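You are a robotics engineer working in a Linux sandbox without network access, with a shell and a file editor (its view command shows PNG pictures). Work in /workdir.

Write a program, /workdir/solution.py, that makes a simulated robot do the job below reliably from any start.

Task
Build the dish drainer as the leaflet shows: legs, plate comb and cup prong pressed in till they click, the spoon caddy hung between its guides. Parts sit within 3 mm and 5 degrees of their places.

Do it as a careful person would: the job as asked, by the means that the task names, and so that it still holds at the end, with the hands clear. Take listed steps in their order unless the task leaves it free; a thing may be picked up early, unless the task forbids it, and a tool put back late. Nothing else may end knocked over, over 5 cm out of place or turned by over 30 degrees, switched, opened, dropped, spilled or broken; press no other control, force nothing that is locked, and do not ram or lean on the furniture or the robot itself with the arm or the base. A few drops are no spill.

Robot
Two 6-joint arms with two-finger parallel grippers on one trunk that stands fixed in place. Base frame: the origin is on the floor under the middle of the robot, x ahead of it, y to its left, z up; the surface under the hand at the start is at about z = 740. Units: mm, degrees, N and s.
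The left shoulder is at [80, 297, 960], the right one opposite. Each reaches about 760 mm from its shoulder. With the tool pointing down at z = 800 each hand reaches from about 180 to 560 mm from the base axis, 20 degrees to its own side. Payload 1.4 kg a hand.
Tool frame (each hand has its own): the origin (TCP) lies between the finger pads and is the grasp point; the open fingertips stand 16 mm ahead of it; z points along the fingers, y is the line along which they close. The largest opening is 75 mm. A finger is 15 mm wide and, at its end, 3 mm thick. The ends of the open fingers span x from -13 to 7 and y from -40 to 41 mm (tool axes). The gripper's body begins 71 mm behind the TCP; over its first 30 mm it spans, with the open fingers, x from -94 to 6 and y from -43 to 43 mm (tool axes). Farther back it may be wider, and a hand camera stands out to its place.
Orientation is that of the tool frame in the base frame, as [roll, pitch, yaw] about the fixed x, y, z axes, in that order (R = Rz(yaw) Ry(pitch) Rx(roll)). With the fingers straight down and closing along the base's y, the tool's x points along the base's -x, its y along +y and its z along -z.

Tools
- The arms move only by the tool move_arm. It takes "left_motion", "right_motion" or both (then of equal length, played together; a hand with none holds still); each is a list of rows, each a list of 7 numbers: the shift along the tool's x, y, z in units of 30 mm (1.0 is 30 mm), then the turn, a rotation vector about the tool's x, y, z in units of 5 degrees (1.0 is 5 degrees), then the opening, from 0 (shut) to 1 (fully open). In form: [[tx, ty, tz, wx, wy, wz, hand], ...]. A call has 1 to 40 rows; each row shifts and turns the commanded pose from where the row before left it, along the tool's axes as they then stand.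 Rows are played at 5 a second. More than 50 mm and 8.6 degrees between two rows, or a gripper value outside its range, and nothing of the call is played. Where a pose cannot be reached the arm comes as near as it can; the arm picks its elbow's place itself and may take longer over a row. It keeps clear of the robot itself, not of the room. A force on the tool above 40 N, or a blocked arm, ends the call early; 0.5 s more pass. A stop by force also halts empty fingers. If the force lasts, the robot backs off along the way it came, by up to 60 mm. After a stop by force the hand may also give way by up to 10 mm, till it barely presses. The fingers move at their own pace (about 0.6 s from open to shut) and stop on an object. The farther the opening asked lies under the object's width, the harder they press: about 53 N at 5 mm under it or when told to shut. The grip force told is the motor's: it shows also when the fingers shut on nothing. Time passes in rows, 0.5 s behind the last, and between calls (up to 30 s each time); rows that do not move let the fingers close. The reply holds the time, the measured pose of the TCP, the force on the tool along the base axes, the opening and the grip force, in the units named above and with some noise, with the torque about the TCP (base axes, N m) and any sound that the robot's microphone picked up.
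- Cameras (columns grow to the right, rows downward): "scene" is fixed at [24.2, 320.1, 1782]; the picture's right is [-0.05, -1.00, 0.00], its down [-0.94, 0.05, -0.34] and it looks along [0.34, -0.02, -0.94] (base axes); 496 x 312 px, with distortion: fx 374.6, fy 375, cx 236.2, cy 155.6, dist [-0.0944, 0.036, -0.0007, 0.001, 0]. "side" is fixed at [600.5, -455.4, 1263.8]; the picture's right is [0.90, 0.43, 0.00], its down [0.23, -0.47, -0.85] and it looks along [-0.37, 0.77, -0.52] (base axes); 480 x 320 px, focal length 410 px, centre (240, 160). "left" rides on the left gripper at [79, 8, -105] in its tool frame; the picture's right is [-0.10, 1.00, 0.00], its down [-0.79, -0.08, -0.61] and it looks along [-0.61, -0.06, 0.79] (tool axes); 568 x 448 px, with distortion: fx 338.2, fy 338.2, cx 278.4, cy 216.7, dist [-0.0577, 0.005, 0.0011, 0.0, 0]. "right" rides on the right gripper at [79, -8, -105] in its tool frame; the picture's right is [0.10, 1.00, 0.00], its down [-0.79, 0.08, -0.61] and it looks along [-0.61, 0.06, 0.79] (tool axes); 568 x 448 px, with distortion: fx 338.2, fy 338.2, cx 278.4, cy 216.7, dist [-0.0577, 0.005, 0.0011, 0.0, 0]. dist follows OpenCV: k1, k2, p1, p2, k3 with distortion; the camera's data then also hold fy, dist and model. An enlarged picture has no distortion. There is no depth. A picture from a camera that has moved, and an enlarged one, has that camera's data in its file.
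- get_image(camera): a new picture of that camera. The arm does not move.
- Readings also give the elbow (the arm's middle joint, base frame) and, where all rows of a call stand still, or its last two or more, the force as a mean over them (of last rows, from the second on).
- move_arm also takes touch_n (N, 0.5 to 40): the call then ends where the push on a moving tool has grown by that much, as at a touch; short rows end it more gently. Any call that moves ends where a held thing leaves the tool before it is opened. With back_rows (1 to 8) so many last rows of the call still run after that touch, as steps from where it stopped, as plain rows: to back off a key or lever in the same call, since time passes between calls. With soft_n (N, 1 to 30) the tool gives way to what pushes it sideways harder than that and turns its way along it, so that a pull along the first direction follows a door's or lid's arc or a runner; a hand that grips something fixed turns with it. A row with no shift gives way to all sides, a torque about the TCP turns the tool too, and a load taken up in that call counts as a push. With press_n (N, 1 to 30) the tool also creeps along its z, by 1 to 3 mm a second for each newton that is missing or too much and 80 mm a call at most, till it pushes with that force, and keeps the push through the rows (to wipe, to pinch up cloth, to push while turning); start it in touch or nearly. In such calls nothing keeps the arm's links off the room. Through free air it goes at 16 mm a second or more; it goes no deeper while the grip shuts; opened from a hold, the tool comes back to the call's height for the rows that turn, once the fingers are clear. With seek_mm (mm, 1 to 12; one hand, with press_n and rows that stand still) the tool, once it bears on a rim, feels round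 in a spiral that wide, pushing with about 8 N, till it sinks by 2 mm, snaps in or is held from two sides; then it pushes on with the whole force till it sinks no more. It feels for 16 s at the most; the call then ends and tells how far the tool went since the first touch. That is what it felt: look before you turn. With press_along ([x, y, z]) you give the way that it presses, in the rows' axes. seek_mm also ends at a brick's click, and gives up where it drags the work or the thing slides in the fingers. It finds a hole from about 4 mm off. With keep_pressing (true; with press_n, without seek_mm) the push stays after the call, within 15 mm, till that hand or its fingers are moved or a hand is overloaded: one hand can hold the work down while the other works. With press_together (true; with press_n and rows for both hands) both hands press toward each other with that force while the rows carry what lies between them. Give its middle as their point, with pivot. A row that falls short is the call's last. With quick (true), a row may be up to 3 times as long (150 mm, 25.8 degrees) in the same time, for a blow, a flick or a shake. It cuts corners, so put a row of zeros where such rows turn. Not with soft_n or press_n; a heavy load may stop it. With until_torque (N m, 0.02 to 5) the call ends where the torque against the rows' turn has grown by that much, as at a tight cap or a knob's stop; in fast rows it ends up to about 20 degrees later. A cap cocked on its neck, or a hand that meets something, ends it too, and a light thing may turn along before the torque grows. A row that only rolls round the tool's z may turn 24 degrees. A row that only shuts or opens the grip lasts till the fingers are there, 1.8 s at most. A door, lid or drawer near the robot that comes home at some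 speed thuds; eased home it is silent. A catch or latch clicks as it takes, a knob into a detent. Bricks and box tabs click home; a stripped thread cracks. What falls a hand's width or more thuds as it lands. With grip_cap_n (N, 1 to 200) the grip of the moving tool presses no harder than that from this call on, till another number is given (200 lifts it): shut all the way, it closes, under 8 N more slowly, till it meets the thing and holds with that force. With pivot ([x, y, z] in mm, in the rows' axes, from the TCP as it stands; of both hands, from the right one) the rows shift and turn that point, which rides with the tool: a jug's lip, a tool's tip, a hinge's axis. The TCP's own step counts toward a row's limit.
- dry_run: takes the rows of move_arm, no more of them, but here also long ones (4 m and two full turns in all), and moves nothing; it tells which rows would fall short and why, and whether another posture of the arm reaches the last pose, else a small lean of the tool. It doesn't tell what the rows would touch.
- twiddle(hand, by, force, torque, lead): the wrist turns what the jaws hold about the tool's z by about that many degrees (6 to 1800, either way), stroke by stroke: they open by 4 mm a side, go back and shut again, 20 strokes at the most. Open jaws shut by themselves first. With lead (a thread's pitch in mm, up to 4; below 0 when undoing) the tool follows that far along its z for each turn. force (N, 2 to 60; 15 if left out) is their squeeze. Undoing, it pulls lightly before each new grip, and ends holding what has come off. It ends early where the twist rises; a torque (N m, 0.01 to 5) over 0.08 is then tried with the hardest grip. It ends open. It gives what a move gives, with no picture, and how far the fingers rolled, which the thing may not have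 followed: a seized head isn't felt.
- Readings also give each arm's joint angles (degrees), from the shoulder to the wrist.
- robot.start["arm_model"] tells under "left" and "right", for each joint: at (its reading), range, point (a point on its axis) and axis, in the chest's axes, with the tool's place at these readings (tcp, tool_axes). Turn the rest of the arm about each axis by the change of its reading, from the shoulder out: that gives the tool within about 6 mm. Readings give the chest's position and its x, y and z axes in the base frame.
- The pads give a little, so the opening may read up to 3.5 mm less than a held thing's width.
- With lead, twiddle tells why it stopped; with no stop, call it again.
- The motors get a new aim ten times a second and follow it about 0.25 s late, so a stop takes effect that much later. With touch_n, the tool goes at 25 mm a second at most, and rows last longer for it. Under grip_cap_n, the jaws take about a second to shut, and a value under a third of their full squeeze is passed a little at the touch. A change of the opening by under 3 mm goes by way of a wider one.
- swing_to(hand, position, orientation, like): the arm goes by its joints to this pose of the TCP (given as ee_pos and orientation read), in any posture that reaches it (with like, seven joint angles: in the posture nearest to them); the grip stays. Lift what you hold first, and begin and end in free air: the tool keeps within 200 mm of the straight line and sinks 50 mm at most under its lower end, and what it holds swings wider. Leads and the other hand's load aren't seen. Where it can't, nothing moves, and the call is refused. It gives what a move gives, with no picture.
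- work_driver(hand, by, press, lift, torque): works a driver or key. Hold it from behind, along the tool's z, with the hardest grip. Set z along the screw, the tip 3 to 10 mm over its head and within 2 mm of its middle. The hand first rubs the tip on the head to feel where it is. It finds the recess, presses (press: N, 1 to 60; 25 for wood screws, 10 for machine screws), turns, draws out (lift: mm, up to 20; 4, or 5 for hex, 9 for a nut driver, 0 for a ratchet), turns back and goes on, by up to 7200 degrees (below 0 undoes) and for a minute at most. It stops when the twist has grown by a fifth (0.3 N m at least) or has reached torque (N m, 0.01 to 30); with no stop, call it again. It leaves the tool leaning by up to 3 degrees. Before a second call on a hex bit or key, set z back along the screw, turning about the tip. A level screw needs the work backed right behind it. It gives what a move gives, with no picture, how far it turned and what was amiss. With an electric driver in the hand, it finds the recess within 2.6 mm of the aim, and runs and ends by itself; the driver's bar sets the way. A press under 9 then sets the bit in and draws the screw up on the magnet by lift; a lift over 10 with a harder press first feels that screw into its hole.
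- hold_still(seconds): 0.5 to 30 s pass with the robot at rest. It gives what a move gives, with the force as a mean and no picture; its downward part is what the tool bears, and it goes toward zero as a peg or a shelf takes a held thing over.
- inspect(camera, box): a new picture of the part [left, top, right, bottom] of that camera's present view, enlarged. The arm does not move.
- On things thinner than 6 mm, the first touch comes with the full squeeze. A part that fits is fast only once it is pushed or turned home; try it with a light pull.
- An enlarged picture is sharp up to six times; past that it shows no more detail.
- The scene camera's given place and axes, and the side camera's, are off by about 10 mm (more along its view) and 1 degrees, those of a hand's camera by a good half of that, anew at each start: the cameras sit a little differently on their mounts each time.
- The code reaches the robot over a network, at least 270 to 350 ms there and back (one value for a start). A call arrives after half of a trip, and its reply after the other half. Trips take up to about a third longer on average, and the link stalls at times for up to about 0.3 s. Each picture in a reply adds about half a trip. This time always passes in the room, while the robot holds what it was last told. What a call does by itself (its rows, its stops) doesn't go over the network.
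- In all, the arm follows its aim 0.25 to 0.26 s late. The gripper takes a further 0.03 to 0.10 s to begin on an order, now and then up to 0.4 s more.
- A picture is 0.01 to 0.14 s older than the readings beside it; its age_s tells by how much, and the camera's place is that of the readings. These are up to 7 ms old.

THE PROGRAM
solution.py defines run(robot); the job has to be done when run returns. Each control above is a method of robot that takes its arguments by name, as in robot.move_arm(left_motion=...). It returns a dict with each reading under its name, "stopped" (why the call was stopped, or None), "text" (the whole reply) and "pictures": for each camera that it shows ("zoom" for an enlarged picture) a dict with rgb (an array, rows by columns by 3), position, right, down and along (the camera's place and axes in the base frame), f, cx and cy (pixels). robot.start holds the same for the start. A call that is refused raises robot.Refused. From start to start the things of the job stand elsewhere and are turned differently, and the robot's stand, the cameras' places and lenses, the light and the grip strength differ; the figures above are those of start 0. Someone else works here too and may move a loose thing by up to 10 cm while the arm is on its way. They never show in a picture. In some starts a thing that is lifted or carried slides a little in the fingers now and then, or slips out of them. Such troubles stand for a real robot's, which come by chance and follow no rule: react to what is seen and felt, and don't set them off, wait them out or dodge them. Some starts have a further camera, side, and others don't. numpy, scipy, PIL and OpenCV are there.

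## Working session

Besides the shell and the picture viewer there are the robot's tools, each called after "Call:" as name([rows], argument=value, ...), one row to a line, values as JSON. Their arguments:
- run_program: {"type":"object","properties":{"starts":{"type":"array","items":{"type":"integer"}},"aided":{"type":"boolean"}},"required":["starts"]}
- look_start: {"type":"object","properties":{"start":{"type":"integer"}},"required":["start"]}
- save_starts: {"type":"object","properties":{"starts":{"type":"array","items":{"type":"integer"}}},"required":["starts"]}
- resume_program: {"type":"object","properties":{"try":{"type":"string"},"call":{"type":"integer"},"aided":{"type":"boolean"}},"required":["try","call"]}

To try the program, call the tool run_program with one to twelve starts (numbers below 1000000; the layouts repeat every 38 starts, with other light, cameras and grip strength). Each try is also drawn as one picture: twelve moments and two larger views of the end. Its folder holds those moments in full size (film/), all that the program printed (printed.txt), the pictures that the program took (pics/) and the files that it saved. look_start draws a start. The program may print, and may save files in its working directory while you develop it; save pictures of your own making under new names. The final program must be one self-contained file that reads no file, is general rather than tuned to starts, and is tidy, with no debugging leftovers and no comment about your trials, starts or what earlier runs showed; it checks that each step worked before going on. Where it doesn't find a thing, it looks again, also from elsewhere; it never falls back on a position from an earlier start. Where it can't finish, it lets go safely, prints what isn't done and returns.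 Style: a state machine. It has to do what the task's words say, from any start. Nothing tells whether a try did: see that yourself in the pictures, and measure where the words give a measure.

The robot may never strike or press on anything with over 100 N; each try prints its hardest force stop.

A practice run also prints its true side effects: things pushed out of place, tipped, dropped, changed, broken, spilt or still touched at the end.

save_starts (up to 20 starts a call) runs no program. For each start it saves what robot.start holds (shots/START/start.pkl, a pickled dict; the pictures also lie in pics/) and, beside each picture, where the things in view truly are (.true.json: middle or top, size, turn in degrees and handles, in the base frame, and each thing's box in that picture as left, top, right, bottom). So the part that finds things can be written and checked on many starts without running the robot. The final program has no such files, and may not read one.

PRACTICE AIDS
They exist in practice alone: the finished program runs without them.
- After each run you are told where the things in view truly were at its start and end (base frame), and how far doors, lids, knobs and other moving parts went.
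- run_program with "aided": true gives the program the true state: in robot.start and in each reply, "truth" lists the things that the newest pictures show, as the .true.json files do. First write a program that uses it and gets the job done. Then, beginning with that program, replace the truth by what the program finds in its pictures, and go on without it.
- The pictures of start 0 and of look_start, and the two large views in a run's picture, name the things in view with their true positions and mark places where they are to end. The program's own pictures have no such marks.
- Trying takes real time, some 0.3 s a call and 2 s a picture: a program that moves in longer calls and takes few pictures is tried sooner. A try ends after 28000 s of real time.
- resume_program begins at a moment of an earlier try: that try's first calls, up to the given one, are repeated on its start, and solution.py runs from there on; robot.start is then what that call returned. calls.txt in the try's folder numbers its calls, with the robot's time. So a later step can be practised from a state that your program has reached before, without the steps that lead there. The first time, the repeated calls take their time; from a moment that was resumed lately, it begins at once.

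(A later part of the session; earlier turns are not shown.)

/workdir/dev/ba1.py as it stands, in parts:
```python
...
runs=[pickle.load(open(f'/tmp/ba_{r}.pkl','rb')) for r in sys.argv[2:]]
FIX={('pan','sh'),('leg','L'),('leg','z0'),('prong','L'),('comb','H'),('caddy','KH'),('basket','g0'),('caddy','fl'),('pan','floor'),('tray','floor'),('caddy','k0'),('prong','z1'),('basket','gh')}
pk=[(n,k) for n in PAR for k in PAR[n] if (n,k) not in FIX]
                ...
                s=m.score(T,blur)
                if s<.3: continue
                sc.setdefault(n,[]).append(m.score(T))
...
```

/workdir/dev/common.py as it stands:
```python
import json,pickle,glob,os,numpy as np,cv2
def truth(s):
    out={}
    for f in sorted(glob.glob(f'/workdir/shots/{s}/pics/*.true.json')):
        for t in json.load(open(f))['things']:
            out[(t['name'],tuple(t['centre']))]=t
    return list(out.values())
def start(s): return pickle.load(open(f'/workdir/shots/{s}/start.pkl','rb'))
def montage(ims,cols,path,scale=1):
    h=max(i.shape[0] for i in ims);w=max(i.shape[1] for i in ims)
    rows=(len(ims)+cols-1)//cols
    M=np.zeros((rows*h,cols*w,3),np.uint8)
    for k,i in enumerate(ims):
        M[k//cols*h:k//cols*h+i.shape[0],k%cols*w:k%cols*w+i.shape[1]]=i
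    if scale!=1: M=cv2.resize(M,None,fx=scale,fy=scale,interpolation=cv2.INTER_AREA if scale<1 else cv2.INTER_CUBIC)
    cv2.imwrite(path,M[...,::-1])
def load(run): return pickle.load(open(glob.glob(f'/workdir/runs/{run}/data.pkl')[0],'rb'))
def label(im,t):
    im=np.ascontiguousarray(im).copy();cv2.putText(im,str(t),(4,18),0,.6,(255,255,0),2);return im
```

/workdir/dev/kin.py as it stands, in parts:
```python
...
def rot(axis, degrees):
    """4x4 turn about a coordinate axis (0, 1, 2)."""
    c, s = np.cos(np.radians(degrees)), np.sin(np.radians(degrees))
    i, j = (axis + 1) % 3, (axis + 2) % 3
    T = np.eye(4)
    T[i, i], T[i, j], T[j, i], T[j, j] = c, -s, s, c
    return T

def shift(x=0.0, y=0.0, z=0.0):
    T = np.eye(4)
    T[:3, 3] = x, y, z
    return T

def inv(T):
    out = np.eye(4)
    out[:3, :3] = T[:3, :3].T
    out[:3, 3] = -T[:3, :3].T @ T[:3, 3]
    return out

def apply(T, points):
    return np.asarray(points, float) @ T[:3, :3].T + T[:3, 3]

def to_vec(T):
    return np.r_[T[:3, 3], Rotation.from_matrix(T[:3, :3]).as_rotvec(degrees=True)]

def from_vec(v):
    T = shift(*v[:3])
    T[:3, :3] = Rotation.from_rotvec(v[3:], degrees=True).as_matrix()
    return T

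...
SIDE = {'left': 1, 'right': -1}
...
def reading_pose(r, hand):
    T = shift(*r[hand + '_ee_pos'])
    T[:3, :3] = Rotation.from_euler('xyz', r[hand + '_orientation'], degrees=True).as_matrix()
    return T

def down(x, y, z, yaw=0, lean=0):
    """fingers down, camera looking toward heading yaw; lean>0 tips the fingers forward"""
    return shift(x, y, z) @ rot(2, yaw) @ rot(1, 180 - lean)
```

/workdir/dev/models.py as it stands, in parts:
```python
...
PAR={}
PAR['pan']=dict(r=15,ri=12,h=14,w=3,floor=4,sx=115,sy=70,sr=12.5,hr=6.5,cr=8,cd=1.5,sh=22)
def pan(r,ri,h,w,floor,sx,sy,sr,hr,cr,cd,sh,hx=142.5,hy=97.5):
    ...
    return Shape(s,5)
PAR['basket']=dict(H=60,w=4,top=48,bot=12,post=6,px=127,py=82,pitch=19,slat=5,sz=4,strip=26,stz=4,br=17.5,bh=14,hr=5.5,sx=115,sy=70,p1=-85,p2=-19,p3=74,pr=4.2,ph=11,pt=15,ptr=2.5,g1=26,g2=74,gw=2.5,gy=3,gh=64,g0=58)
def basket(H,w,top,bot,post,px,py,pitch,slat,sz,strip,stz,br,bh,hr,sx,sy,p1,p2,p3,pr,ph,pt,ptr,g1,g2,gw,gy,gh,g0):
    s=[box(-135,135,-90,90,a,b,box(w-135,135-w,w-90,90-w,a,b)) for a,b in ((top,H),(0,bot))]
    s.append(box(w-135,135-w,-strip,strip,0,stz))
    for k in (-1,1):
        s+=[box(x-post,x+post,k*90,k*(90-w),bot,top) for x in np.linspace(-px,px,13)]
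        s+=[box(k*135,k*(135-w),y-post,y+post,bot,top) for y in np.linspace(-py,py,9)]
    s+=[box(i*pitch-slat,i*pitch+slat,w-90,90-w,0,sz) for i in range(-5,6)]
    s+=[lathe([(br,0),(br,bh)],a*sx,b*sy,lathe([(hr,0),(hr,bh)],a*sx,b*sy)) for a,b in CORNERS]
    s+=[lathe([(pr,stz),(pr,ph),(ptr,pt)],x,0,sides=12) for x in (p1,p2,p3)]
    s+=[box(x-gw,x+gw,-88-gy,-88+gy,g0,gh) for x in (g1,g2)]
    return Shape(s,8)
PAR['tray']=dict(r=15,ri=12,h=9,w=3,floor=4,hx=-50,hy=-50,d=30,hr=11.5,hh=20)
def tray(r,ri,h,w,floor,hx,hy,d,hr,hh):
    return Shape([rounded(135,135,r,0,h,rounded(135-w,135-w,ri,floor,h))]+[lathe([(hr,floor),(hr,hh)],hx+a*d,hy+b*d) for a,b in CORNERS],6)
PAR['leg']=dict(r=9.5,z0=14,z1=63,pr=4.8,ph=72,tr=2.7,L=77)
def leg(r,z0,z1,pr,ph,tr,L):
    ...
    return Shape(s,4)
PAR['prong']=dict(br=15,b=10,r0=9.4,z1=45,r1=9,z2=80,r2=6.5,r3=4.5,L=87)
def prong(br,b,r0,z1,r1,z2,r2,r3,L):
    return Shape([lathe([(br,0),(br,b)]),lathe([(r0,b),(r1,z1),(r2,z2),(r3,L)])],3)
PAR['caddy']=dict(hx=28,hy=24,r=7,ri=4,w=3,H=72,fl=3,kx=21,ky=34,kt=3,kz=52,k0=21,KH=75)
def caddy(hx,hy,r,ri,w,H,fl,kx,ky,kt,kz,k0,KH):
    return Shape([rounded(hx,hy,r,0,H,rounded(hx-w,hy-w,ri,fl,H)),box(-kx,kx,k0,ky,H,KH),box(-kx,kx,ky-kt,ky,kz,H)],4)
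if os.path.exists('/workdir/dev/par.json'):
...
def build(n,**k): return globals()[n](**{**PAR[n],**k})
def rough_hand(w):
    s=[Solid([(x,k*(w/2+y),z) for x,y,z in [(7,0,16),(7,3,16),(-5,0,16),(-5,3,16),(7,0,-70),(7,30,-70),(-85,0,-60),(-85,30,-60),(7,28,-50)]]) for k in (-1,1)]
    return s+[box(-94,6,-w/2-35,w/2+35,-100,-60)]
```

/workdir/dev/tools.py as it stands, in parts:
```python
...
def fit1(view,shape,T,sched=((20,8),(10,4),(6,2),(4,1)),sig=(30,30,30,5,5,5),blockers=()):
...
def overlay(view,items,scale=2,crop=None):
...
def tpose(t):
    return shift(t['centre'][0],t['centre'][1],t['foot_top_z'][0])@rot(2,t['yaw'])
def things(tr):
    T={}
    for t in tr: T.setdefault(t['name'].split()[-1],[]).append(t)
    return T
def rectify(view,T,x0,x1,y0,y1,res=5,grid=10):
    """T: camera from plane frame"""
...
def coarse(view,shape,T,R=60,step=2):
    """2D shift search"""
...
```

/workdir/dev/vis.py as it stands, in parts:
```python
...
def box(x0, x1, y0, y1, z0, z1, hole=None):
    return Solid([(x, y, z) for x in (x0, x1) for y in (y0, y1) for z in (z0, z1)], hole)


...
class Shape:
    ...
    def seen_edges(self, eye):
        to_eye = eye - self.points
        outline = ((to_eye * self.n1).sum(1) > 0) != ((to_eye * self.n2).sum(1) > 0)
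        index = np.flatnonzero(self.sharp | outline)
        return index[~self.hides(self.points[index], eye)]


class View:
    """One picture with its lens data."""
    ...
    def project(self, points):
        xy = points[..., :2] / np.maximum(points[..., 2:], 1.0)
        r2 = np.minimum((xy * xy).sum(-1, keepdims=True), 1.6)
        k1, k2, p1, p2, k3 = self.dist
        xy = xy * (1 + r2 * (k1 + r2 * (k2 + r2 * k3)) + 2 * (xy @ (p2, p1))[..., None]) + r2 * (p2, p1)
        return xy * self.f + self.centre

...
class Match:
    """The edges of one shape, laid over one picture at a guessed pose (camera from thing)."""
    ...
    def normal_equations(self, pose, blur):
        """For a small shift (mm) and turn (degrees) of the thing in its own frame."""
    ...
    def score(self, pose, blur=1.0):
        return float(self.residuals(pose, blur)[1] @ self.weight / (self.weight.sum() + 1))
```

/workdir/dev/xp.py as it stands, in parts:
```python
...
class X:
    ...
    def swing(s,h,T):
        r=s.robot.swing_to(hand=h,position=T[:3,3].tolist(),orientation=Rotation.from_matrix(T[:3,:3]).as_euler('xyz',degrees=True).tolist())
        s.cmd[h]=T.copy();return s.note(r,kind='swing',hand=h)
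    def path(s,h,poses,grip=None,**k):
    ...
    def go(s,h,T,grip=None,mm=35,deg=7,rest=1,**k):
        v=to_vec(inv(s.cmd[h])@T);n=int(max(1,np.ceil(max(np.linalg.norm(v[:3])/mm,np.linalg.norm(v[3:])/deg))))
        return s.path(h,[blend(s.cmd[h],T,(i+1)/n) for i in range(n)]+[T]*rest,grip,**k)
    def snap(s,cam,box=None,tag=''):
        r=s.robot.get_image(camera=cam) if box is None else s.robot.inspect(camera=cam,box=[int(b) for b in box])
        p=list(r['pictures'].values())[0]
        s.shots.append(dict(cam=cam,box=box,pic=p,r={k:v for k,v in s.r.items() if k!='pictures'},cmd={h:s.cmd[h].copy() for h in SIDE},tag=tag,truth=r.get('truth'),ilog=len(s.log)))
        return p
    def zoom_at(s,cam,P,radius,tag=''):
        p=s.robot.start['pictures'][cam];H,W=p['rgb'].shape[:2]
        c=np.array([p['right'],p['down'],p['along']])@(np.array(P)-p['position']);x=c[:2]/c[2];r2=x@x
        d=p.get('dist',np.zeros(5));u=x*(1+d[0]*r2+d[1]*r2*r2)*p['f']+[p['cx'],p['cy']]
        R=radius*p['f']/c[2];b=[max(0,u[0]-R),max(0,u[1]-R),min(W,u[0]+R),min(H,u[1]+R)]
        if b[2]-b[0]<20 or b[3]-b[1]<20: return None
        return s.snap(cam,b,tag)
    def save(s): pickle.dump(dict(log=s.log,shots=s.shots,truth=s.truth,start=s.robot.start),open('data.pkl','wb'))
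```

View /tmp/a.png

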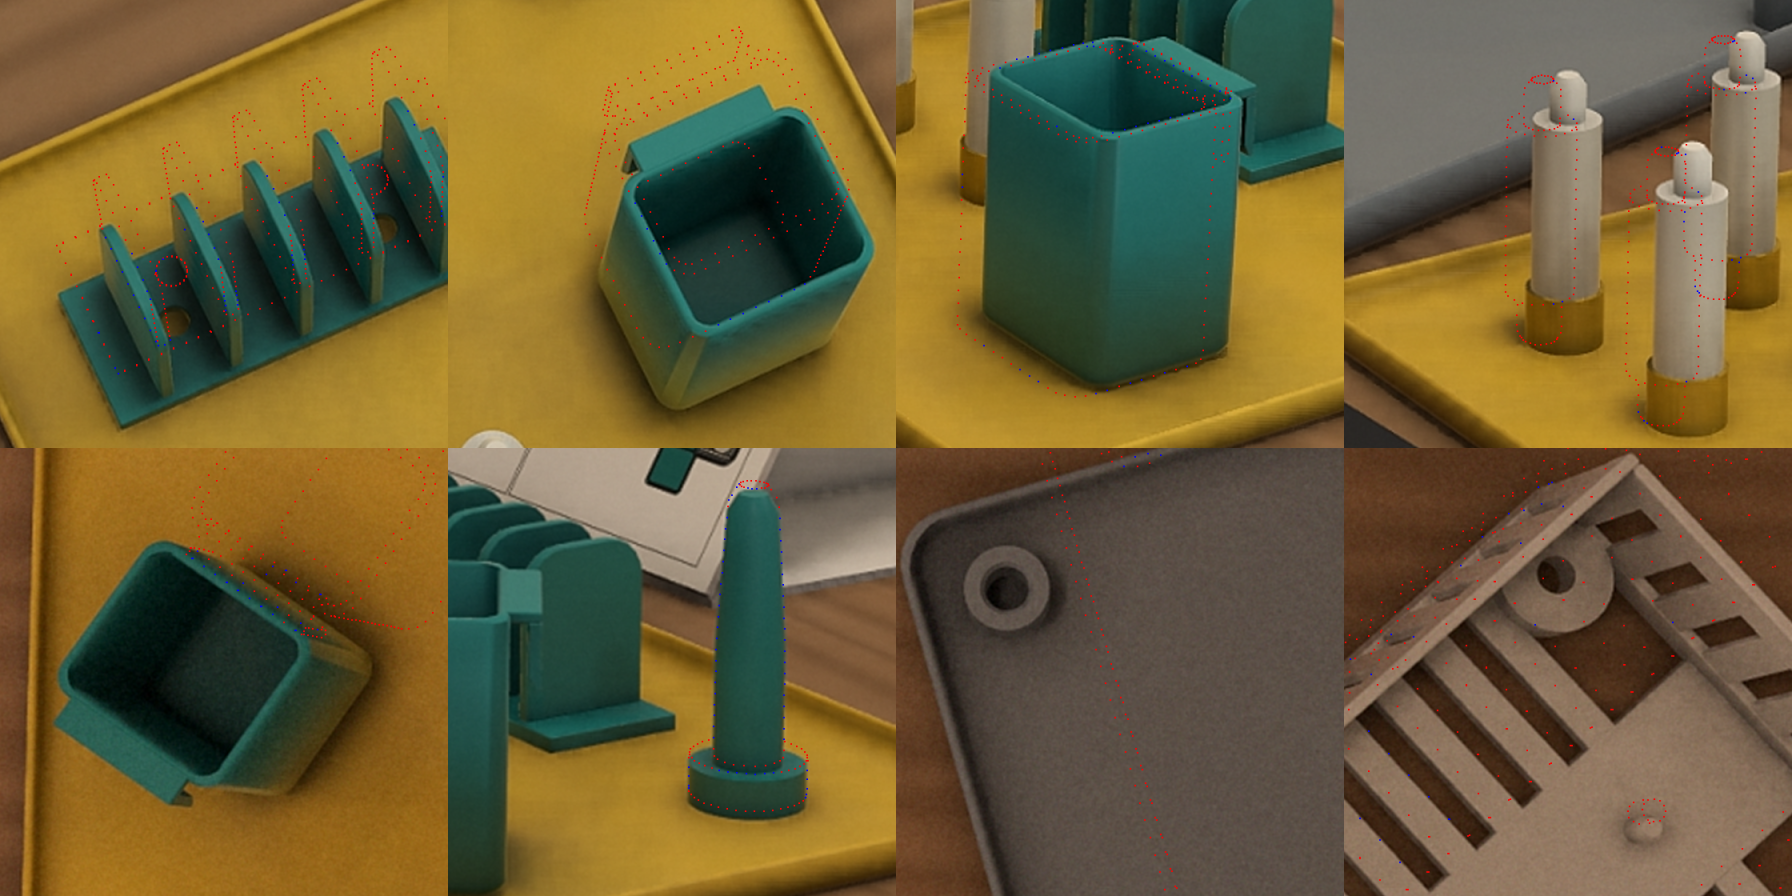

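```bash
cd /workdir/dev; rm par.json; sed -i "s/PAR\['pan'\]=dict(r=15,ri=12,h=14,w=3,floor=4,sx=115,sy=70,sr=12.5,hr=6.5,cr=8/PAR['pan']=dict(r=16,ri=13,h=16,w=3,floor=4,sx=115,sy=70,sr=12,hr=6.2,cr=7.5/; s/dict(r=15,ri=12,h=9,w=3,floor=4,hx=-50,hy=-50,d=30,hr=11.5/dict(r=18,ri=15,h=10,w=3,floor=4,hx=-50,hy=-50,d=30,hr=10.5/; s/z1=63,pr=4.8,ph=72,tr=2.7/z1=64,pr=5,ph=74,tr=3/; s/dict(hx=28,hy=24,r=7,ri=4,w=3,H=72,fl=3,kx=21,ky=34,kt=3,kz=52,k0=21,KH=75)/dict(hx=28,hy=25,r=7,ri=4,w=3,H=75,fl=3,kx=20,ky=33,kt=2.5,kz=54,k0=23,KH=72.5)/; s/box(-kx,kx,ky-kt,ky,kz,H)/box(-kx,kx,ky-kt,ky,kz,KH)/; s/br=15,b=10/br=16,b=10/; s/px=127,py=82/px=129,py=80/; s/p1=-85,p2=-19,p3=74/p1=-83,p2=-17,p3=75/; s/br=17.5/br=17/" models.py
cat >> tools.py <<'E'
def adj(T):
    return np.array([to_vec(T@from_vec(e*1e-3)@inv(T))*1e3 for e in np.eye(6)]).T
def fitcam(items,C,sched=((14,6),(8,3),(5,1.5),(4,1)),sig=(30,30,30,5,5,5)):
    """items: (view,shape,world pose,blockers)"""
    C0=C.copy();L=np.diag(1/np.array(sig,float)**2)
    for reach,blur in sched:
        ms=[(Match(v,s,inv(C)@P,reach,bl),P,-adj(inv(P)@C)) for v,s,P,bl in items]
        for it in range(6):
            H=L.copy();b=L@to_vec(inv(C)@C0)
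            for m,P,A in ms:
                h,g=m.normal_equations(inv(C)@P,blur);H+=A.T@h@A;b+=A.T@g
            C=C@from_vec(np.linalg.solve(H,b))
    return C,np.array([m.score(inv(C)@P) for m,P,A in ms]),np.array([m.weight.sum() for m,P,A in ms])
E
cat > ba0.py <<'E'
from tools import *
import sys
SH={n:build(n) for n in PAR}
rng=np.random.default_rng(0)
for run in sys.argv[1:]:
    D=load(run);T=things(D['truth'])
    objs=[(n,tpose(t)@(shift(y=-4) if n=='caddy' else np.eye(4))) for n in SH for t in T[n]]
    first={n:P for n,P in objs[::-1]}
    cams={};views=[]
    for i,s in enumerate(D['shots']):
        v=View(s['pic']);c=s['cam'];n=s['tag'].rstrip('q')
        if n=='all':continue
        main=n if n in('pan','basket') else 'tray'
        if c in SIDE:
            tool=inv(v.told)@reading_pose(s['r'],c);bl=[(q,tool,5) for q in rough_hand(s['r'][c+'_grip_width'])]
            best=(None,0);items=[(v,SH[m],P,bl) for m,P in objs if m==main or (main=='tray' and m not in('pan','basket'))]
            for a in (0,-3,3,-6,6):
              for dz in (0,-15,15):
                if best[1]>.58: continue
                T0=rot(2,a)@shift(z=dz)@inv(v.told)@first[main]
                C,sc,w=fitcam(items,first[main]@inv(coarse(v,SH[main],T0,36,3)))
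                if sc@w/w.sum()>best[1]: best=(C,sc@w/w.sum())
            C=best[0]
        else:
            bl=[]
            if c not in cams:
                Z={q['tag']:View(q['pic']) for q in D['shots'] if q['cam']==c}
                items=[(Z['all'],SH[m],P,[]) for m,P in objs];res=[]
                for m in ('pan','tray','basket','caddy'):
                    C,sc,w=fitcam(items,first[m]@inv(coarse(Z['all'],SH[m],inv(v.told)@first[m],20,1)),((6,3),(4,1.5),(3,1)),sig=(10,10,10,1,1,1));res.append((sc.mean(),C))
                C=max(res,key=lambda r:r[0])[1]
                cams[c],sc,w=fitcam([(Z[m if m in('pan','basket') else 'tray'],SH[m],P,[]) for m,P in objs if m in Z],C,((6,3),(6,2),(4,1.5),(3,1)));print(c,np.array([r[0] for r in res]),sc,to_vec(inv(v.told)@cams[c]))
            C=cams[c]
        views.append(dict(i=i,cam=c,C=C,bl=bl,key=(run,i) if c in SIDE else (run,c),tag=n))
    pickle.dump(dict(run=run,objs=objs,views=views),open(f'/tmp/ba_{run}.pkl','wb'))
E
cat > show1.py <<'E'
from tools import *
SH={n:build(n) for n in PAR}
ims=[]
for run,L in (('006_start11',[(4,'comb'),(5,'caddy'),(21,'caddy comb'),(23,'leg pan tray')]),('006_start16',[(5,'caddy'),(22,'prong comb'),(8,'pan'),(15,'basket')])):
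  R=pickle.load(open(f'/tmp/ba_{run}.pkl','rb'));S=load(run)['shots']
  for i,n in L:
    v=[v for v in R['views'] if v['i']==i][0]
    im=overlay(View(S[i]['pic']),[(SH[m],inv(v['C'])@P) for m,P in R['objs'] if m in n],2);ims.append(im[40:600,220:780])
montage(ims,4,'/tmp/a.png',.8)
E
sed -i "s/('caddy','KH')/('caddy','H')/; s/if s<.3: continue/if s<.38: continue/" ba1.py
export OPENBLAS_NUM_THREADS=1; (python3 ba0.py 006_start11 &  python3 ba0.py 006_start16; wait); python3 ba1.py "((4,1.5),(4,1.2),(3,1),(3,1))" 006_start11 006_start16; python3 show1.py
```

```text
scene [0.13 0.1  0.12 0.14] [0.02 0.12 0.06 0.   0.   0.   0.   0.06 0.01 0.03] [  52.25 -132.64   68.38   -3.88   -3.13   -2.24]
side [0.16 0.22 0.16 0.22] [0.26 0.22 0.38 0.35 0.18 0.19 0.26 0.35 0.29 0.57] [-3.72 -0.22  9.99 -0.3   0.16  0.19]
scene [0.24 0.33 0.45 0.31] [0.65 0.49 0.61 0.54 0.49 0.56 0.61 0.56 0.57 0.55] [-7.36  3.45 -0.29  0.47  0.58 -0.32]
side [0.22 0.36 0.36 0.2 ] [0.13 0.13 0.38 0.38 0.53 0.43 0.47 0.31 0.65 0.45] [  0.74 -15.23  -0.09  -0.91  -0.97   0.35]
{'tray': (103, 0.492), 'leg': (191, 0.494), 'comb': (77, 0.473), 'caddy': (61, 0.456), 'pan': (80, 0.419), 'basket': (26, 0.362), 'prong': (49, 0.528)}
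{'tray': (91, 0.532), 'comb': (70, 0.525), 'caddy': (52, 0.506), 'pan': (72, 0.479), 'basket': (16, 0.441), 'leg': (163, 0.548), 'prong': (47, 0.566)}
{'pan': (53, 0.501), 'basket': (6, 0.534), 'tray': (85, 0.555), 'caddy': (44, 0.53), 'comb': (65, 0.536), 'leg': (162, 0.568), 'prong': (47, 0.59)}
{'pan': (59, 0.513), 'basket': (6, 0.597), 'tray': (82, 0.572), 'leg': (158, 0.595), 'comb': (63, 0.56), 'prong': (43, 0.635), 'caddy': (42, 0.555)}
pan {'r': 15.76, 'ri': 13.18, 'h': 17.25, 'w': 2.86, 'floor': 4, 'sx': 114.92, 'sy': 69.93, 'sr': 12.11, 'hr': 6.27, 'cr': 6.27, 'cd': 0.98, 'sh': 22}
basket {'H': 53.89, 'w': 3.7, 'top': 42.12, 'bot': 6.2, 'post': 5.56, 'px': 129.84, 'py': 80.13, 'pitch': 19.04, 'slat': 5.38, 'sz': 0.14, 'strip': 25.86, 'stz': 0.91, 'br': 16.99, 'bh': 8.39, 'hr': 5.54, 'sx': 115.12, 'sy': 70.1, 'p1': -83.0, 'p2': -16.74, 'p3': 75.35, 'pr': 2.61, 'ph': 9.9, 'pt': 10.31, 'ptr': 2.92, 'g1': 25.59, 'g2': 74.63, 'gw': 2.9, 'gy': 3.54, 'gh': 64, 'g0': 58}
tray {'r': 17.2, 'ri': 15.29, 'h': 10.59, 'w': 2.67, 'floor': 4, 'hx': -50.03, 'hy': -49.85, 'd': 30.02, 'hr': 9.79, 'hh': 19.89}
leg {'r': 9.64, 'z0': 14, 'z1': 64.12, 'pr': 4.99, 'ph': 74.09, 'tr': 3.12, 'L': 77}
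comb {'hx': 60.03, 'hy': 22.08, 'b': 2.7, 'pitch': 21.97, 't': 1.89, 'fy': 19.74, 'r': 12.59, 'H': 55, 'hp': 33.04, 'hr': 4.5}
prong {'br': 16.01, 'b': 10.92, 'r0': 9.45, 'z1': 45, 'r1': 9.26, 'z2': 81.85, 'r2': 6.91, 'r3': 4.04, 'L': 87}
caddy {'hx': 27.74, 'hy': 24.78, 'r': 6.73, 'ri': 4.59, 'w': 2.66, 'H': 75, 'fl': 3, 'kx': 19.83, 'ky': 33.07, 'kt': 3.08, 'kz': 54.62, 'k0': 23, 'KH': 72.99}
```

View /tmp/a.png

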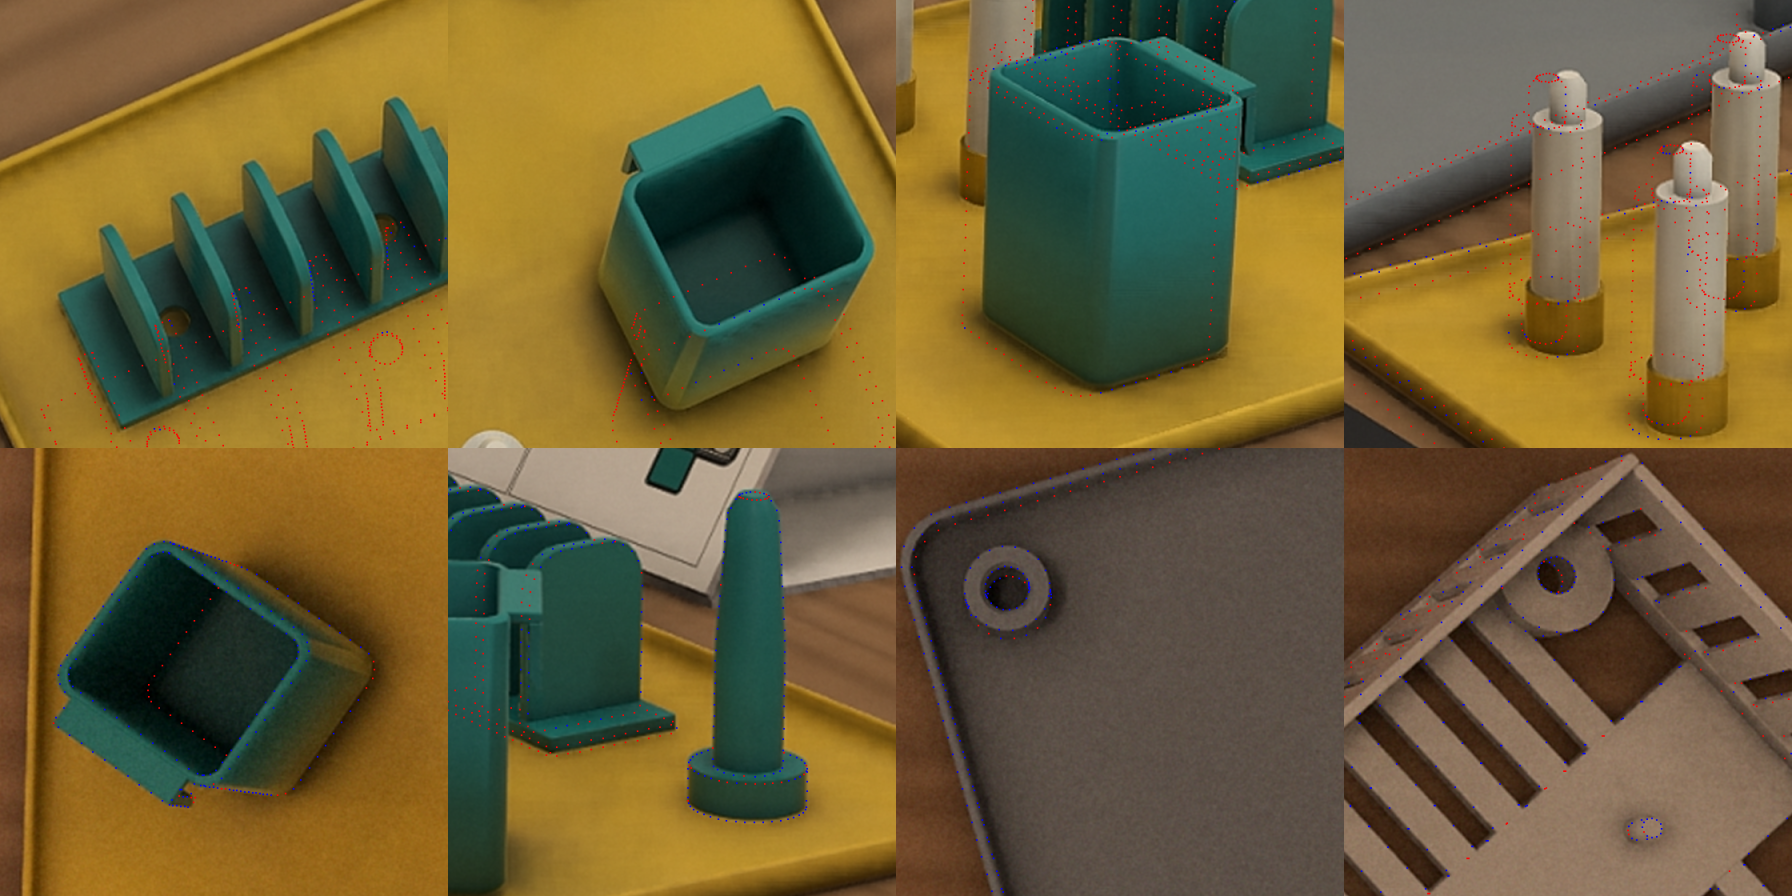

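```bash
cd /workdir/dev; cat > ../solution.py <<'E'
import sys;sys.path.insert(0,'/workdir/dev')
from xp import *
def run(robot):
    x=X(robot)
    try:
        T={}
        for t in robot.start['truth']: T.setdefault(t['name'].split()[-1],[]).append(t)
        x.go('right',down(200,-520,1000,-50));x.go('right',down(40,-520,1000,-95));x.go('left',down(250,480,980,40));x.go('left',down(60,560,980,90))
        for c in ('scene','side'):
            x.snap(c,tag='all')
            for n,rad in (('pan',170),('basket',170),('tray',180),('comb',70),('caddy',70),('prong',70),('leg',70)):
                x.zoom_at(c,T[n][0]['centre'],rad,n)
            for n in ('pan','basket'):
                t=T[n][0];F=shift(*t['centre'])@rot(2,t['yaw'])
                for a,b in ((1,1),(1,-1),(-1,1),(-1,-1)): x.zoom_at(c,apply(F,[80*a,50*b,0]),70,n+'q')
        x.save();x.shots=[]
        import os;os.rename('data.pkl','d1.pkl')
        # grippers looking at each other
        x.swing('left',down(300,330,1000,0));x.swing('right',down(300,-330,1000,0))
        for h in SIDE:
            for g in (1,.66,.33,0):
                x.go(h,x.cmd[h],grip=g,rest=3);x.snap(h,tag='fing');x.snap(h,[170,150,400,330],tag='fingz')
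        x.swing('right',down(330,-170,1090,80,45))
        for yaw,g in ((0,1),(-45,1),(-90,1),(-90,0),(0,0),(60,.5)):
            x.swing('left',down(300,110,990,yaw));x.go('left',x.cmd['left'],grip=g,rest=3);x.snap('right',tag='other')
            x.zoom_at('side',apply(x.cmd['left'],[0,0,-80]),150,'other')
    finally:
        x.save();os.rename('data.pkl','grip.pkl');os.rename('d1.pkl','data.pkl')
E
```

```text
(no output)
```

Call:
run_program(starts=[0,33,36], aided=true)

```text
start 0: the program ran to its end; ended at 83 s after 87 calls; force stops 0; side effects: none; picture: runs/007_start0/film.png
truly, at the start (base frame, mm): drainer drip pan middle [364.0, 339.0, 751.0], turned -105.0 degrees; drainer basket middle [431.0, 677.0, 772.0], turned 161.0 degrees; spoon caddy middle [381.0, -71.0, 782.0], turned -84.0 degrees; drainer leg middle [330.0, 74.0, 784.0], turned 96.0 degrees; drainer leg middle [337.0, 15.0, 784.0], turned 96.0 degrees; drainer leg middle [390.0, 81.0, 784.0], turned 96.0 degrees; drainer leg middle [397.0, 22.0, 784.0], turned 96.0 degrees; plate comb middle [483.0, 57.0, 771.0], turned -84.0 degrees; cup prong middle [497.0, -63.0, 787.0], turned 96.0 degrees; yellow parts tray middle [419.0, 4.0, 750.0], turned -84.0 degrees; drainer leaflet middle [680.0, 310.0, 873.0], turned -90.0 degrees
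truly, at the end (base frame, mm): drainer drip pan middle [364.0, 339.0, 751.0], turned -105.0 degrees; drainer basket middle [431.0, 677.0, 772.0], turned 161.0 degrees; spoon caddy middle [381.0, -71.0, 782.0], turned -84.0 degrees; drainer leg middle [330.0, 74.0, 784.0], turned 96.0 degrees; drainer leg middle [337.0, 15.0, 784.0], turned 96.0 degrees; drainer leg middle [390.0, 81.0, 784.0], turned 96.0 degrees; drainer leg middle [397.0, 22.0, 784.0], turned 96.0 degrees; plate comb middle [483.0, 57.0, 771.0], turned -84.0 degrees; cup prong middle [497.0, -63.0, 787.0], turned 96.0 degrees; yellow parts tray middle [419.0, 4.0, 750.0], turned -84.0 degrees

start 33: the program ran to its end; ended at 85 s after 87 calls; force stops 0; side effects: none; picture: runs/007_start33/film.png
truly, at the start (base frame, mm): drainer drip pan middle [452.0, 183.0, 751.0], turned 168.0 degrees; drainer basket middle [449.0, 598.0, 772.0], turned -118.0 degrees; spoon caddy middle [416.0, -211.0, 782.0], turned -80.0 degrees; drainer leg middle [356.0, -69.0, 784.0], turned 100.0 degrees; drainer leg middle [366.0, -128.0, 784.0], turned 100.0 degrees; drainer leg middle [415.0, -58.0, 784.0], turned 100.0 degrees; drainer leg middle [426.0, -117.0, 784.0], turned 100.0 degrees; plate comb middle [520.0, -73.0, 771.0], turned 93.0 degrees; cup prong middle [531.0, -195.0, 787.0], turned 100.0 degrees; yellow parts tray middle [449.0, -134.0, 750.0], turned -80.0 degrees; drainer leaflet middle [730.0, 239.0, 873.0], turned -92.0 degrees
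truly, at the end (base frame, mm): drainer drip pan middle [452.0, 183.0, 751.0], turned 168.0 degrees; drainer basket middle [449.0, 598.0, 772.0], turned -118.0 degrees; spoon caddy middle [416.0, -211.0, 782.0], turned -80.0 degrees; drainer leg middle [356.0, -69.0, 784.0], turned 100.0 degrees; drainer leg middle [366.0, -128.0, 784.0], turned 100.0 degrees; drainer leg middle [415.0, -58.0, 784.0], turned 100.0 degrees; drainer leg middle [426.0, -117.0, 784.0], turned 100.0 degrees; plate comb middle [520.0, -73.0, 771.0], turned 93.0 degrees; cup prong middle [531.0, -195.0, 787.0], turned 100.0 degrees; yellow parts tray middle [449.0, -134.0, 750.0], turned -80.0 degrees

start 36: the program ran to its end; ended at 79 s after 87 calls; force stops 0; side effects: none; picture: runs/007_start36/film.png
truly, at the start (base frame, mm): drainer drip pan middle [464.0, 159.0, 751.0], turned -96.0 degrees; drainer basket middle [425.0, 490.0, 772.0], turned -113.0 degrees; spoon caddy middle [419.0, -255.0, 782.0], turned -80.0 degrees; drainer leg middle [358.0, -114.0, 784.0], turned 100.0 degrees; drainer leg middle [369.0, -173.0, 784.0], turned 100.0 degrees; drainer leg middle [417.0, -103.0, 784.0], turned 100.0 degrees; drainer leg middle [428.0, -162.0, 784.0], turned 100.0 degrees; plate comb middle [512.0, -121.0, 771.0], turned -80.0 degrees; cup prong middle [523.0, -231.0, 787.0], turned 141.0 degrees; yellow parts tray middle [452.0, -178.0, 750.0], turned -80.0 degrees
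truly, at the end (base frame, mm): drainer drip pan middle [464.0, 159.0, 751.0], turned -96.0 degrees; drainer basket middle [425.0, 490.0, 772.0], turned -113.0 degrees; spoon caddy middle [419.0, -255.0, 782.0], turned -80.0 degrees; drainer leg middle [358.0, -114.0, 784.0], turned 100.0 degrees; drainer leg middle [369.0, -173.0, 784.0], turned 100.0 degrees; drainer leg middle [417.0, -103.0, 784.0], turned 100.0 degrees; drainer leg middle [428.0, -162.0, 784.0], turned 100.0 degrees; plate comb middle [512.0, -121.0, 771.0], turned -80.0 degrees; cup prong middle [523.0, -231.0, 787.0], turned 141.0 degrees; yellow parts tray middle [452.0, -178.0, 750.0], turned -80.0 degrees
```

```bash
cd /workdir/dev; python3 -c "
from tools import *
S=pickle.load(open('../runs/007_start33/grip.pkl','rb'))['shots']
print([(i,s['cam'],s['tag']) for i,s in enumerate(S) if i>15])
def g(im): return (255*(im/255.)**.6).astype(np.uint8)
def rect(s,plane):
    v=View(s['pic']);v.rgb=g(v.rgb);T=inv(v.told)@reading_pose(s['r'],'left')
    return rectify(v,T@plane,-150,150,-40,290,1.9,20)
xz=rot(0,-90);yz=rot(2,90)@rot(0,-90)
ims=[rect(S[17],xz),rect(S[21],yz),rect(S[23],yz)]
a=np.hstack(ims);b=np.hstack([cv2.resize(g(S[i]['pic']['rgb']),(570,448)) for i in (16,20,5)])
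montage([np.vstack([a,b])],1,'/tmp/a.png')
"
```

```text
[(16, 'right', 'other'), (17, 'side', 'other'), (18, 'right', 'other'), (19, 'side', 'other'), (20, 'right', 'other'), (21, 'side', 'other'), (22, 'right', 'other'), (23, 'side', 'other'), (24, 'right', 'other'), (25, 'side', 'other'), (26, 'right', 'other'), (27, 'side', 'other')]
```

View /tmp/a.png

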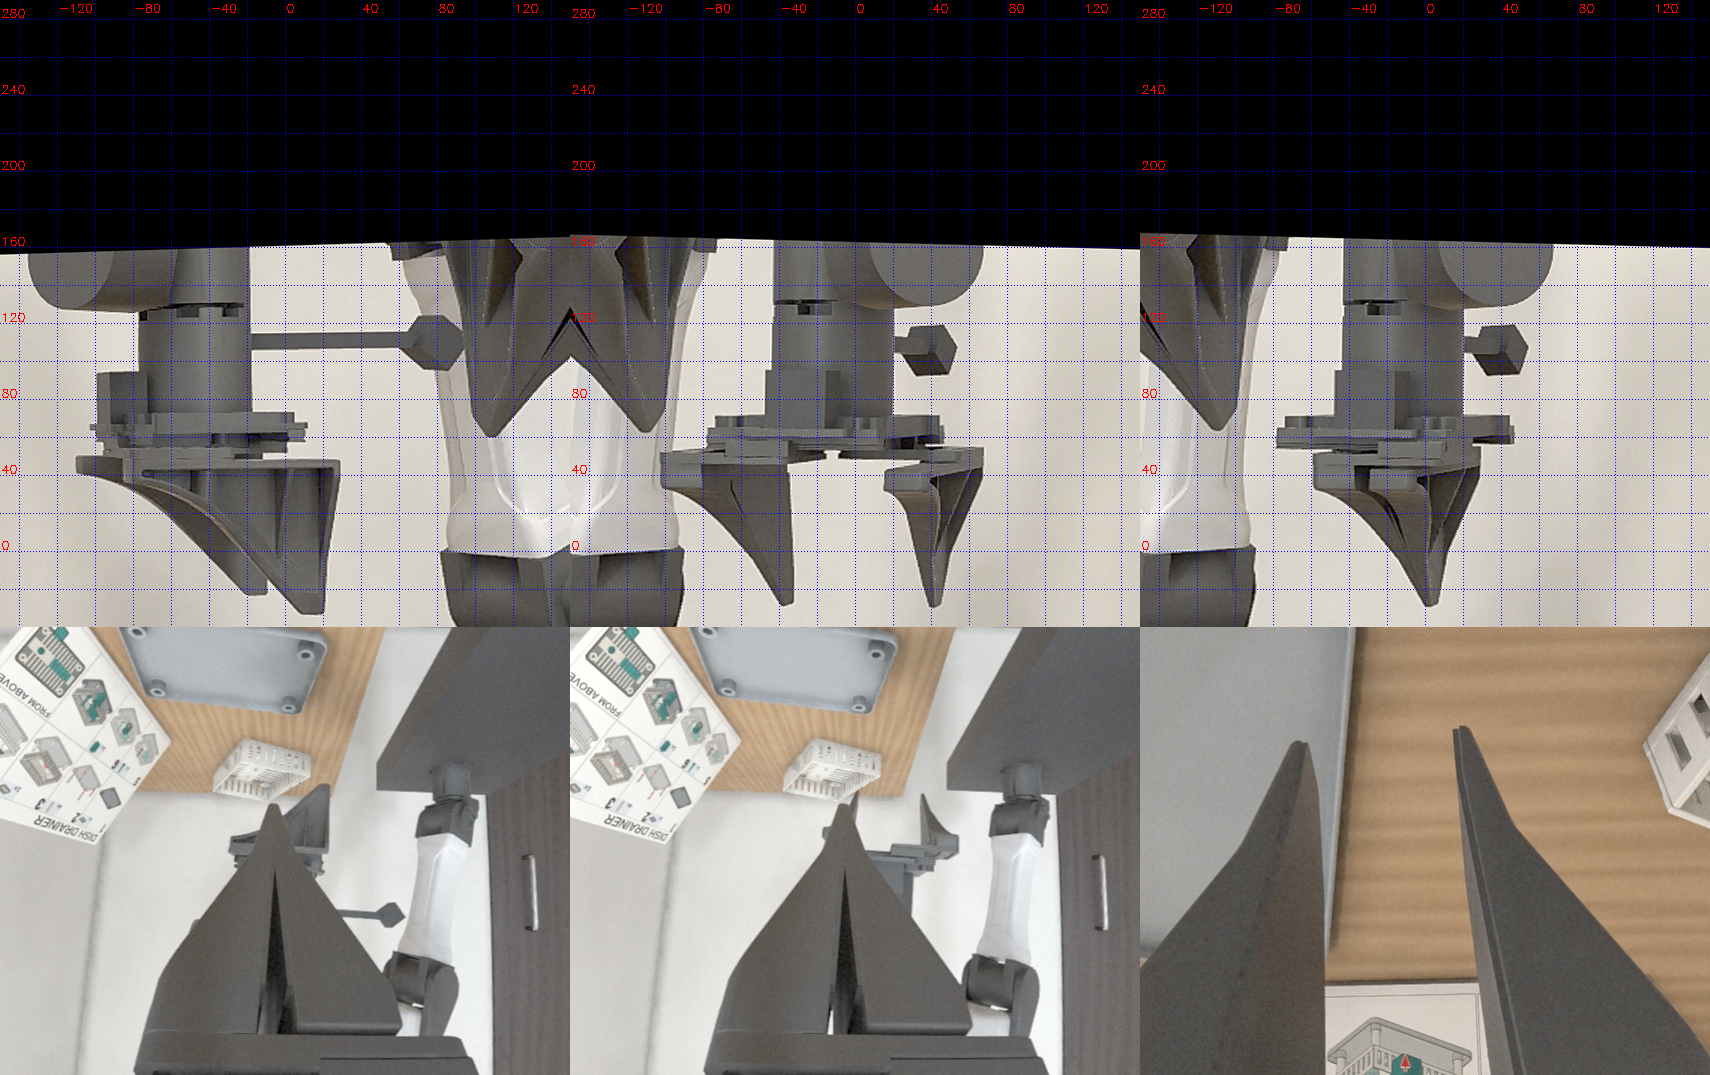

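```bash
cd /workdir/dev
cat >> vis.py <<'E'


def edge_maps(view, shrink):
    """For eight directions, how near an edge of that direction is, in a reduced picture."""
    small = cv2.resize(view.smooth, None, fx=1 / shrink, fy=1 / shrink, interpolation=cv2.INTER_AREA)
    gx, gy = (cv2.Sobel(small, cv2.CV_32F, *d) / 8 for d in ((1, 0), (0, 1)))
    xx, yy, xy = (gx * gx).sum(2), (gy * gy).sum(2), (gx * gy).sum(2)
    size, angle = np.sqrt(xx + yy), 0.5 * np.arctan2(2 * xy, xx - yy)
    size = np.maximum(size - 1.5 * view.grain, 0)
    size = size / (0.6 * cv2.dilate(size, np.ones((5, 5))) + 0.4 * size + 2 * view.grain + 1)
    maps = [size * np.cos(angle - k * np.pi / 8) ** 16 for k in range(8)]
    maps = [cv2.GaussianBlur(m, (0, 0), 0.8) for m in maps]
    return np.array([m - 0.5 * cv2.blur(m, (15, 15)) for m in maps])


def slide(view, maps, shrink, shape, pose, radius):
    """Slides the shape's edges over the picture; gives the best score and shift in pixels."""
    index = shape.seen_edges(inv(pose)[:3, 3])
    index = index[~shape.hollow[index]]
    total = np.cumsum(shape.length[index])
    index = index[np.searchsorted(total, np.linspace(0, total[-1], 250))]
    pixels = view.project(apply(pose, shape.points[index]))
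    dx, dy = (view.project(apply(pose, shape.points[index] + shape.along[index])) - pixels).T
    bins = np.rint(np.arctan2(dx, -dy) * 8 / np.pi).astype(int) % 8
    r = int(radius / shrink) + 1
    padded = np.pad(maps, ((0, 0), (2 * r, 2 * r), (2 * r, 2 * r)))
    sums = np.zeros((2 * r + 1, 2 * r + 1), np.float32)
    for k, (u, v) in zip(bins, np.rint((pixels + 0.5) / shrink - 0.5).astype(int) + r):
        if 0 <= u < maps.shape[2] + 2 * r and 0 <= v < maps.shape[1] + 2 * r:
            sums += padded[k, v:v + 2 * r + 1, u:u + 2 * r + 1]
    _, best, _, place = cv2.minMaxLoc(sums)
    return best / len(index), (np.array(place) - r) * shrink
E
cat >> tools.py <<'E'
def coarse(view,shape,T,R=60,step=2):
    if not hasattr(view,'maps'): view.maps=edge_maps(view,2)
    sc,b=slide(view,view.maps,2,shape,T,R)
    return shift(*(b/view.f*T[2,3]),0)@T
E
python3 - <<'E'
s=open('ba0.py').read()
a=s.index("                items=[(Z['all']");b=s.index("            C=cams[c]")
s=s[:a]+'''                items=[(Z[m if m in('pan','basket') else 'tray'],SH[m],P,[]) for m,P in objs if m in Z];res=[]
                for m in ('pan','tray','basket','caddy'):
                    if m not in Z: continue
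                    C=first[m]@inv(coarse(Z[m],SH[m],inv(v.told)@first[m],Z[m].f[0]*.05))
                    C,sc,w=fitcam(items,C,((8,3),(8,3),(6,2),(4,1.5),(3,1)),sig=(10,10,10,1,1,1));res.append((sc.mean(),C,sc))
                _,cams[c],sc=max(res,key=lambda r:r[0])
                print(run,c,np.array([r[0] for r in res]),sc,to_vec(inv(v.told)@cams[c]))
'''+s[b:]
open('ba0.py','w').write(s)
s=open('ba1.py').read()
s=s.replace("('basket','gh')}","('basket','gh'),('basket','H'),('basket','ph'),('pan','cd'),('pan','hr')}")
open('ba1.py','w').write(s)
s=open('models.py').read()
s=s.replace("top=48,bot=12,post=6,px=129,py=80,pitch=19,slat=5,sz=4,strip=26,stz=4","top=48,bot=12,post=5.5,px=129.5,py=80,pitch=19,slat=5,sz=5.5,strip=26,stz=6").replace("ph=11,pt=15","ph=13,pt=16").replace("h=16,w=3","h=17,w=3")
s=s.replace("s+=[box(x-post,x+post,k*90,k*(90-w),bot,top) for x in np.linspace(-px,px,13)]","s+=[box(x-post,x+post,k*90,k*(90-w),bot,top) for x in np.linspace(-px,px,13)]")
open('models.py','w').write(s)
E
rm par.json; export OPENBLAS_NUM_THREADS=1; (python3 ba0.py 006_start11 007_start0 &  python3 ba0.py 006_start16 007_start33 007_start36; wait); python3 -c "
from tools import *
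ims=[]
def get(run,i):
  R=pickle.load(open(f'/tmp/ba_{run}.pkl','rb'));S=load(run)['shots']
  if isinstance(i,tuple): i=[k for k,s in enumerate(S) if (s['cam'],s['tag'])==i][0]
  v=[v for v in R['views'] if v['i']==i][0];return View(S[i]['pic']),inv(v['C'])@dict(R['objs'])['basket']
for run,i in (('007_start0',('side','basket')),('007_start36',('side','basket')),('006_start11',35)):
  v,T=get(run,i);T=fit1(v,build('basket'),T,((6,2),(4,1)))[0];e=np.sign(inv(T)[:2,3])
  ims.append(np.hstack([rectify(v,T@shift(y=90*e[1])@rot(0,90),-140,140,-10,70,3.5),rectify(v,T@shift(x=135*e[0])@rot(2,90)@rot(0,90),-96,96,-10,70,3.5)]))
montage(ims,1,'/tmp/a.png')
"
```

```text
006_start11 scene [0.35 0.05 0.34 0.14] [0.48 0.54 0.58 0.16 0.25 0.21 0.26 0.39 0.4  0.19] [ 10.92 -38.16  10.5   -1.3   -1.1   -0.67]
006_start11 side [0.12 0.11 0.25 0.12] [0.23 0.19 0.34 0.17 0.13 0.11 0.18 0.33 0.28 0.55] [-10.56   3.41  13.68  -0.15   0.51   0.15]
007_start0 scene [0.45 0.44 0.6  0.43] [0.63 0.51 0.55 0.62 0.61 0.61 0.55 0.66 0.66 0.62] [  0.     4.13 -12.19  -0.4   -0.2    1.2 ]
007_start0 side [0.53 0.52 0.51 0.52] [0.49 0.44 0.49 0.58 0.5  0.57 0.54 0.63 0.53 0.48] [-2.36  6.7   4.68 -0.03  0.43 -0.94]
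006_start16 scene [0.52 0.45 0.52 0.54] [0.57 0.51 0.57 0.5  0.5  0.57 0.64 0.5  0.52 0.5 ] [-3.93  6.71 -2.41  0.68  0.42 -0.25]
006_start16 side [0.39 0.39 0.41 0.34] [0.14 0.15 0.39 0.45 0.55 0.49 0.49 0.37 0.64 0.47] [ -8.79 -14.56  -2.52  -0.84  -0.59   0.41]
007_start33 scene [0.42 0.24 0.31 0.21] [0.43 0.29 0.49 0.31 0.24 0.38 0.46 0.63 0.54 0.38] [11.3   0.99  7.29 -0.16  0.26  0.19]
007_start33 side [0.38 0.39 0.16 0.39] [0.29 0.4  0.37 0.39 0.35 0.36 0.35 0.5  0.39 0.54] [-6.25 -2.5  -0.29  0.71  0.29 -0.72]
007_start36 scene [0.52 0.5  0.53 0.5 ] [0.41 0.35 0.5  0.53 0.54 0.61 0.6  0.6  0.65 0.54] [  6.59 -12.12  10.13  -0.02   0.31  -0.36]
007_start36 side [0.48 0.5  0.5  0.46] [0.41 0.27 0.42 0.52 0.48 0.55 0.58 0.56 0.64 0.54] [-3.05 -5.92 -6.33  0.15 -0.28 -0.09]
```

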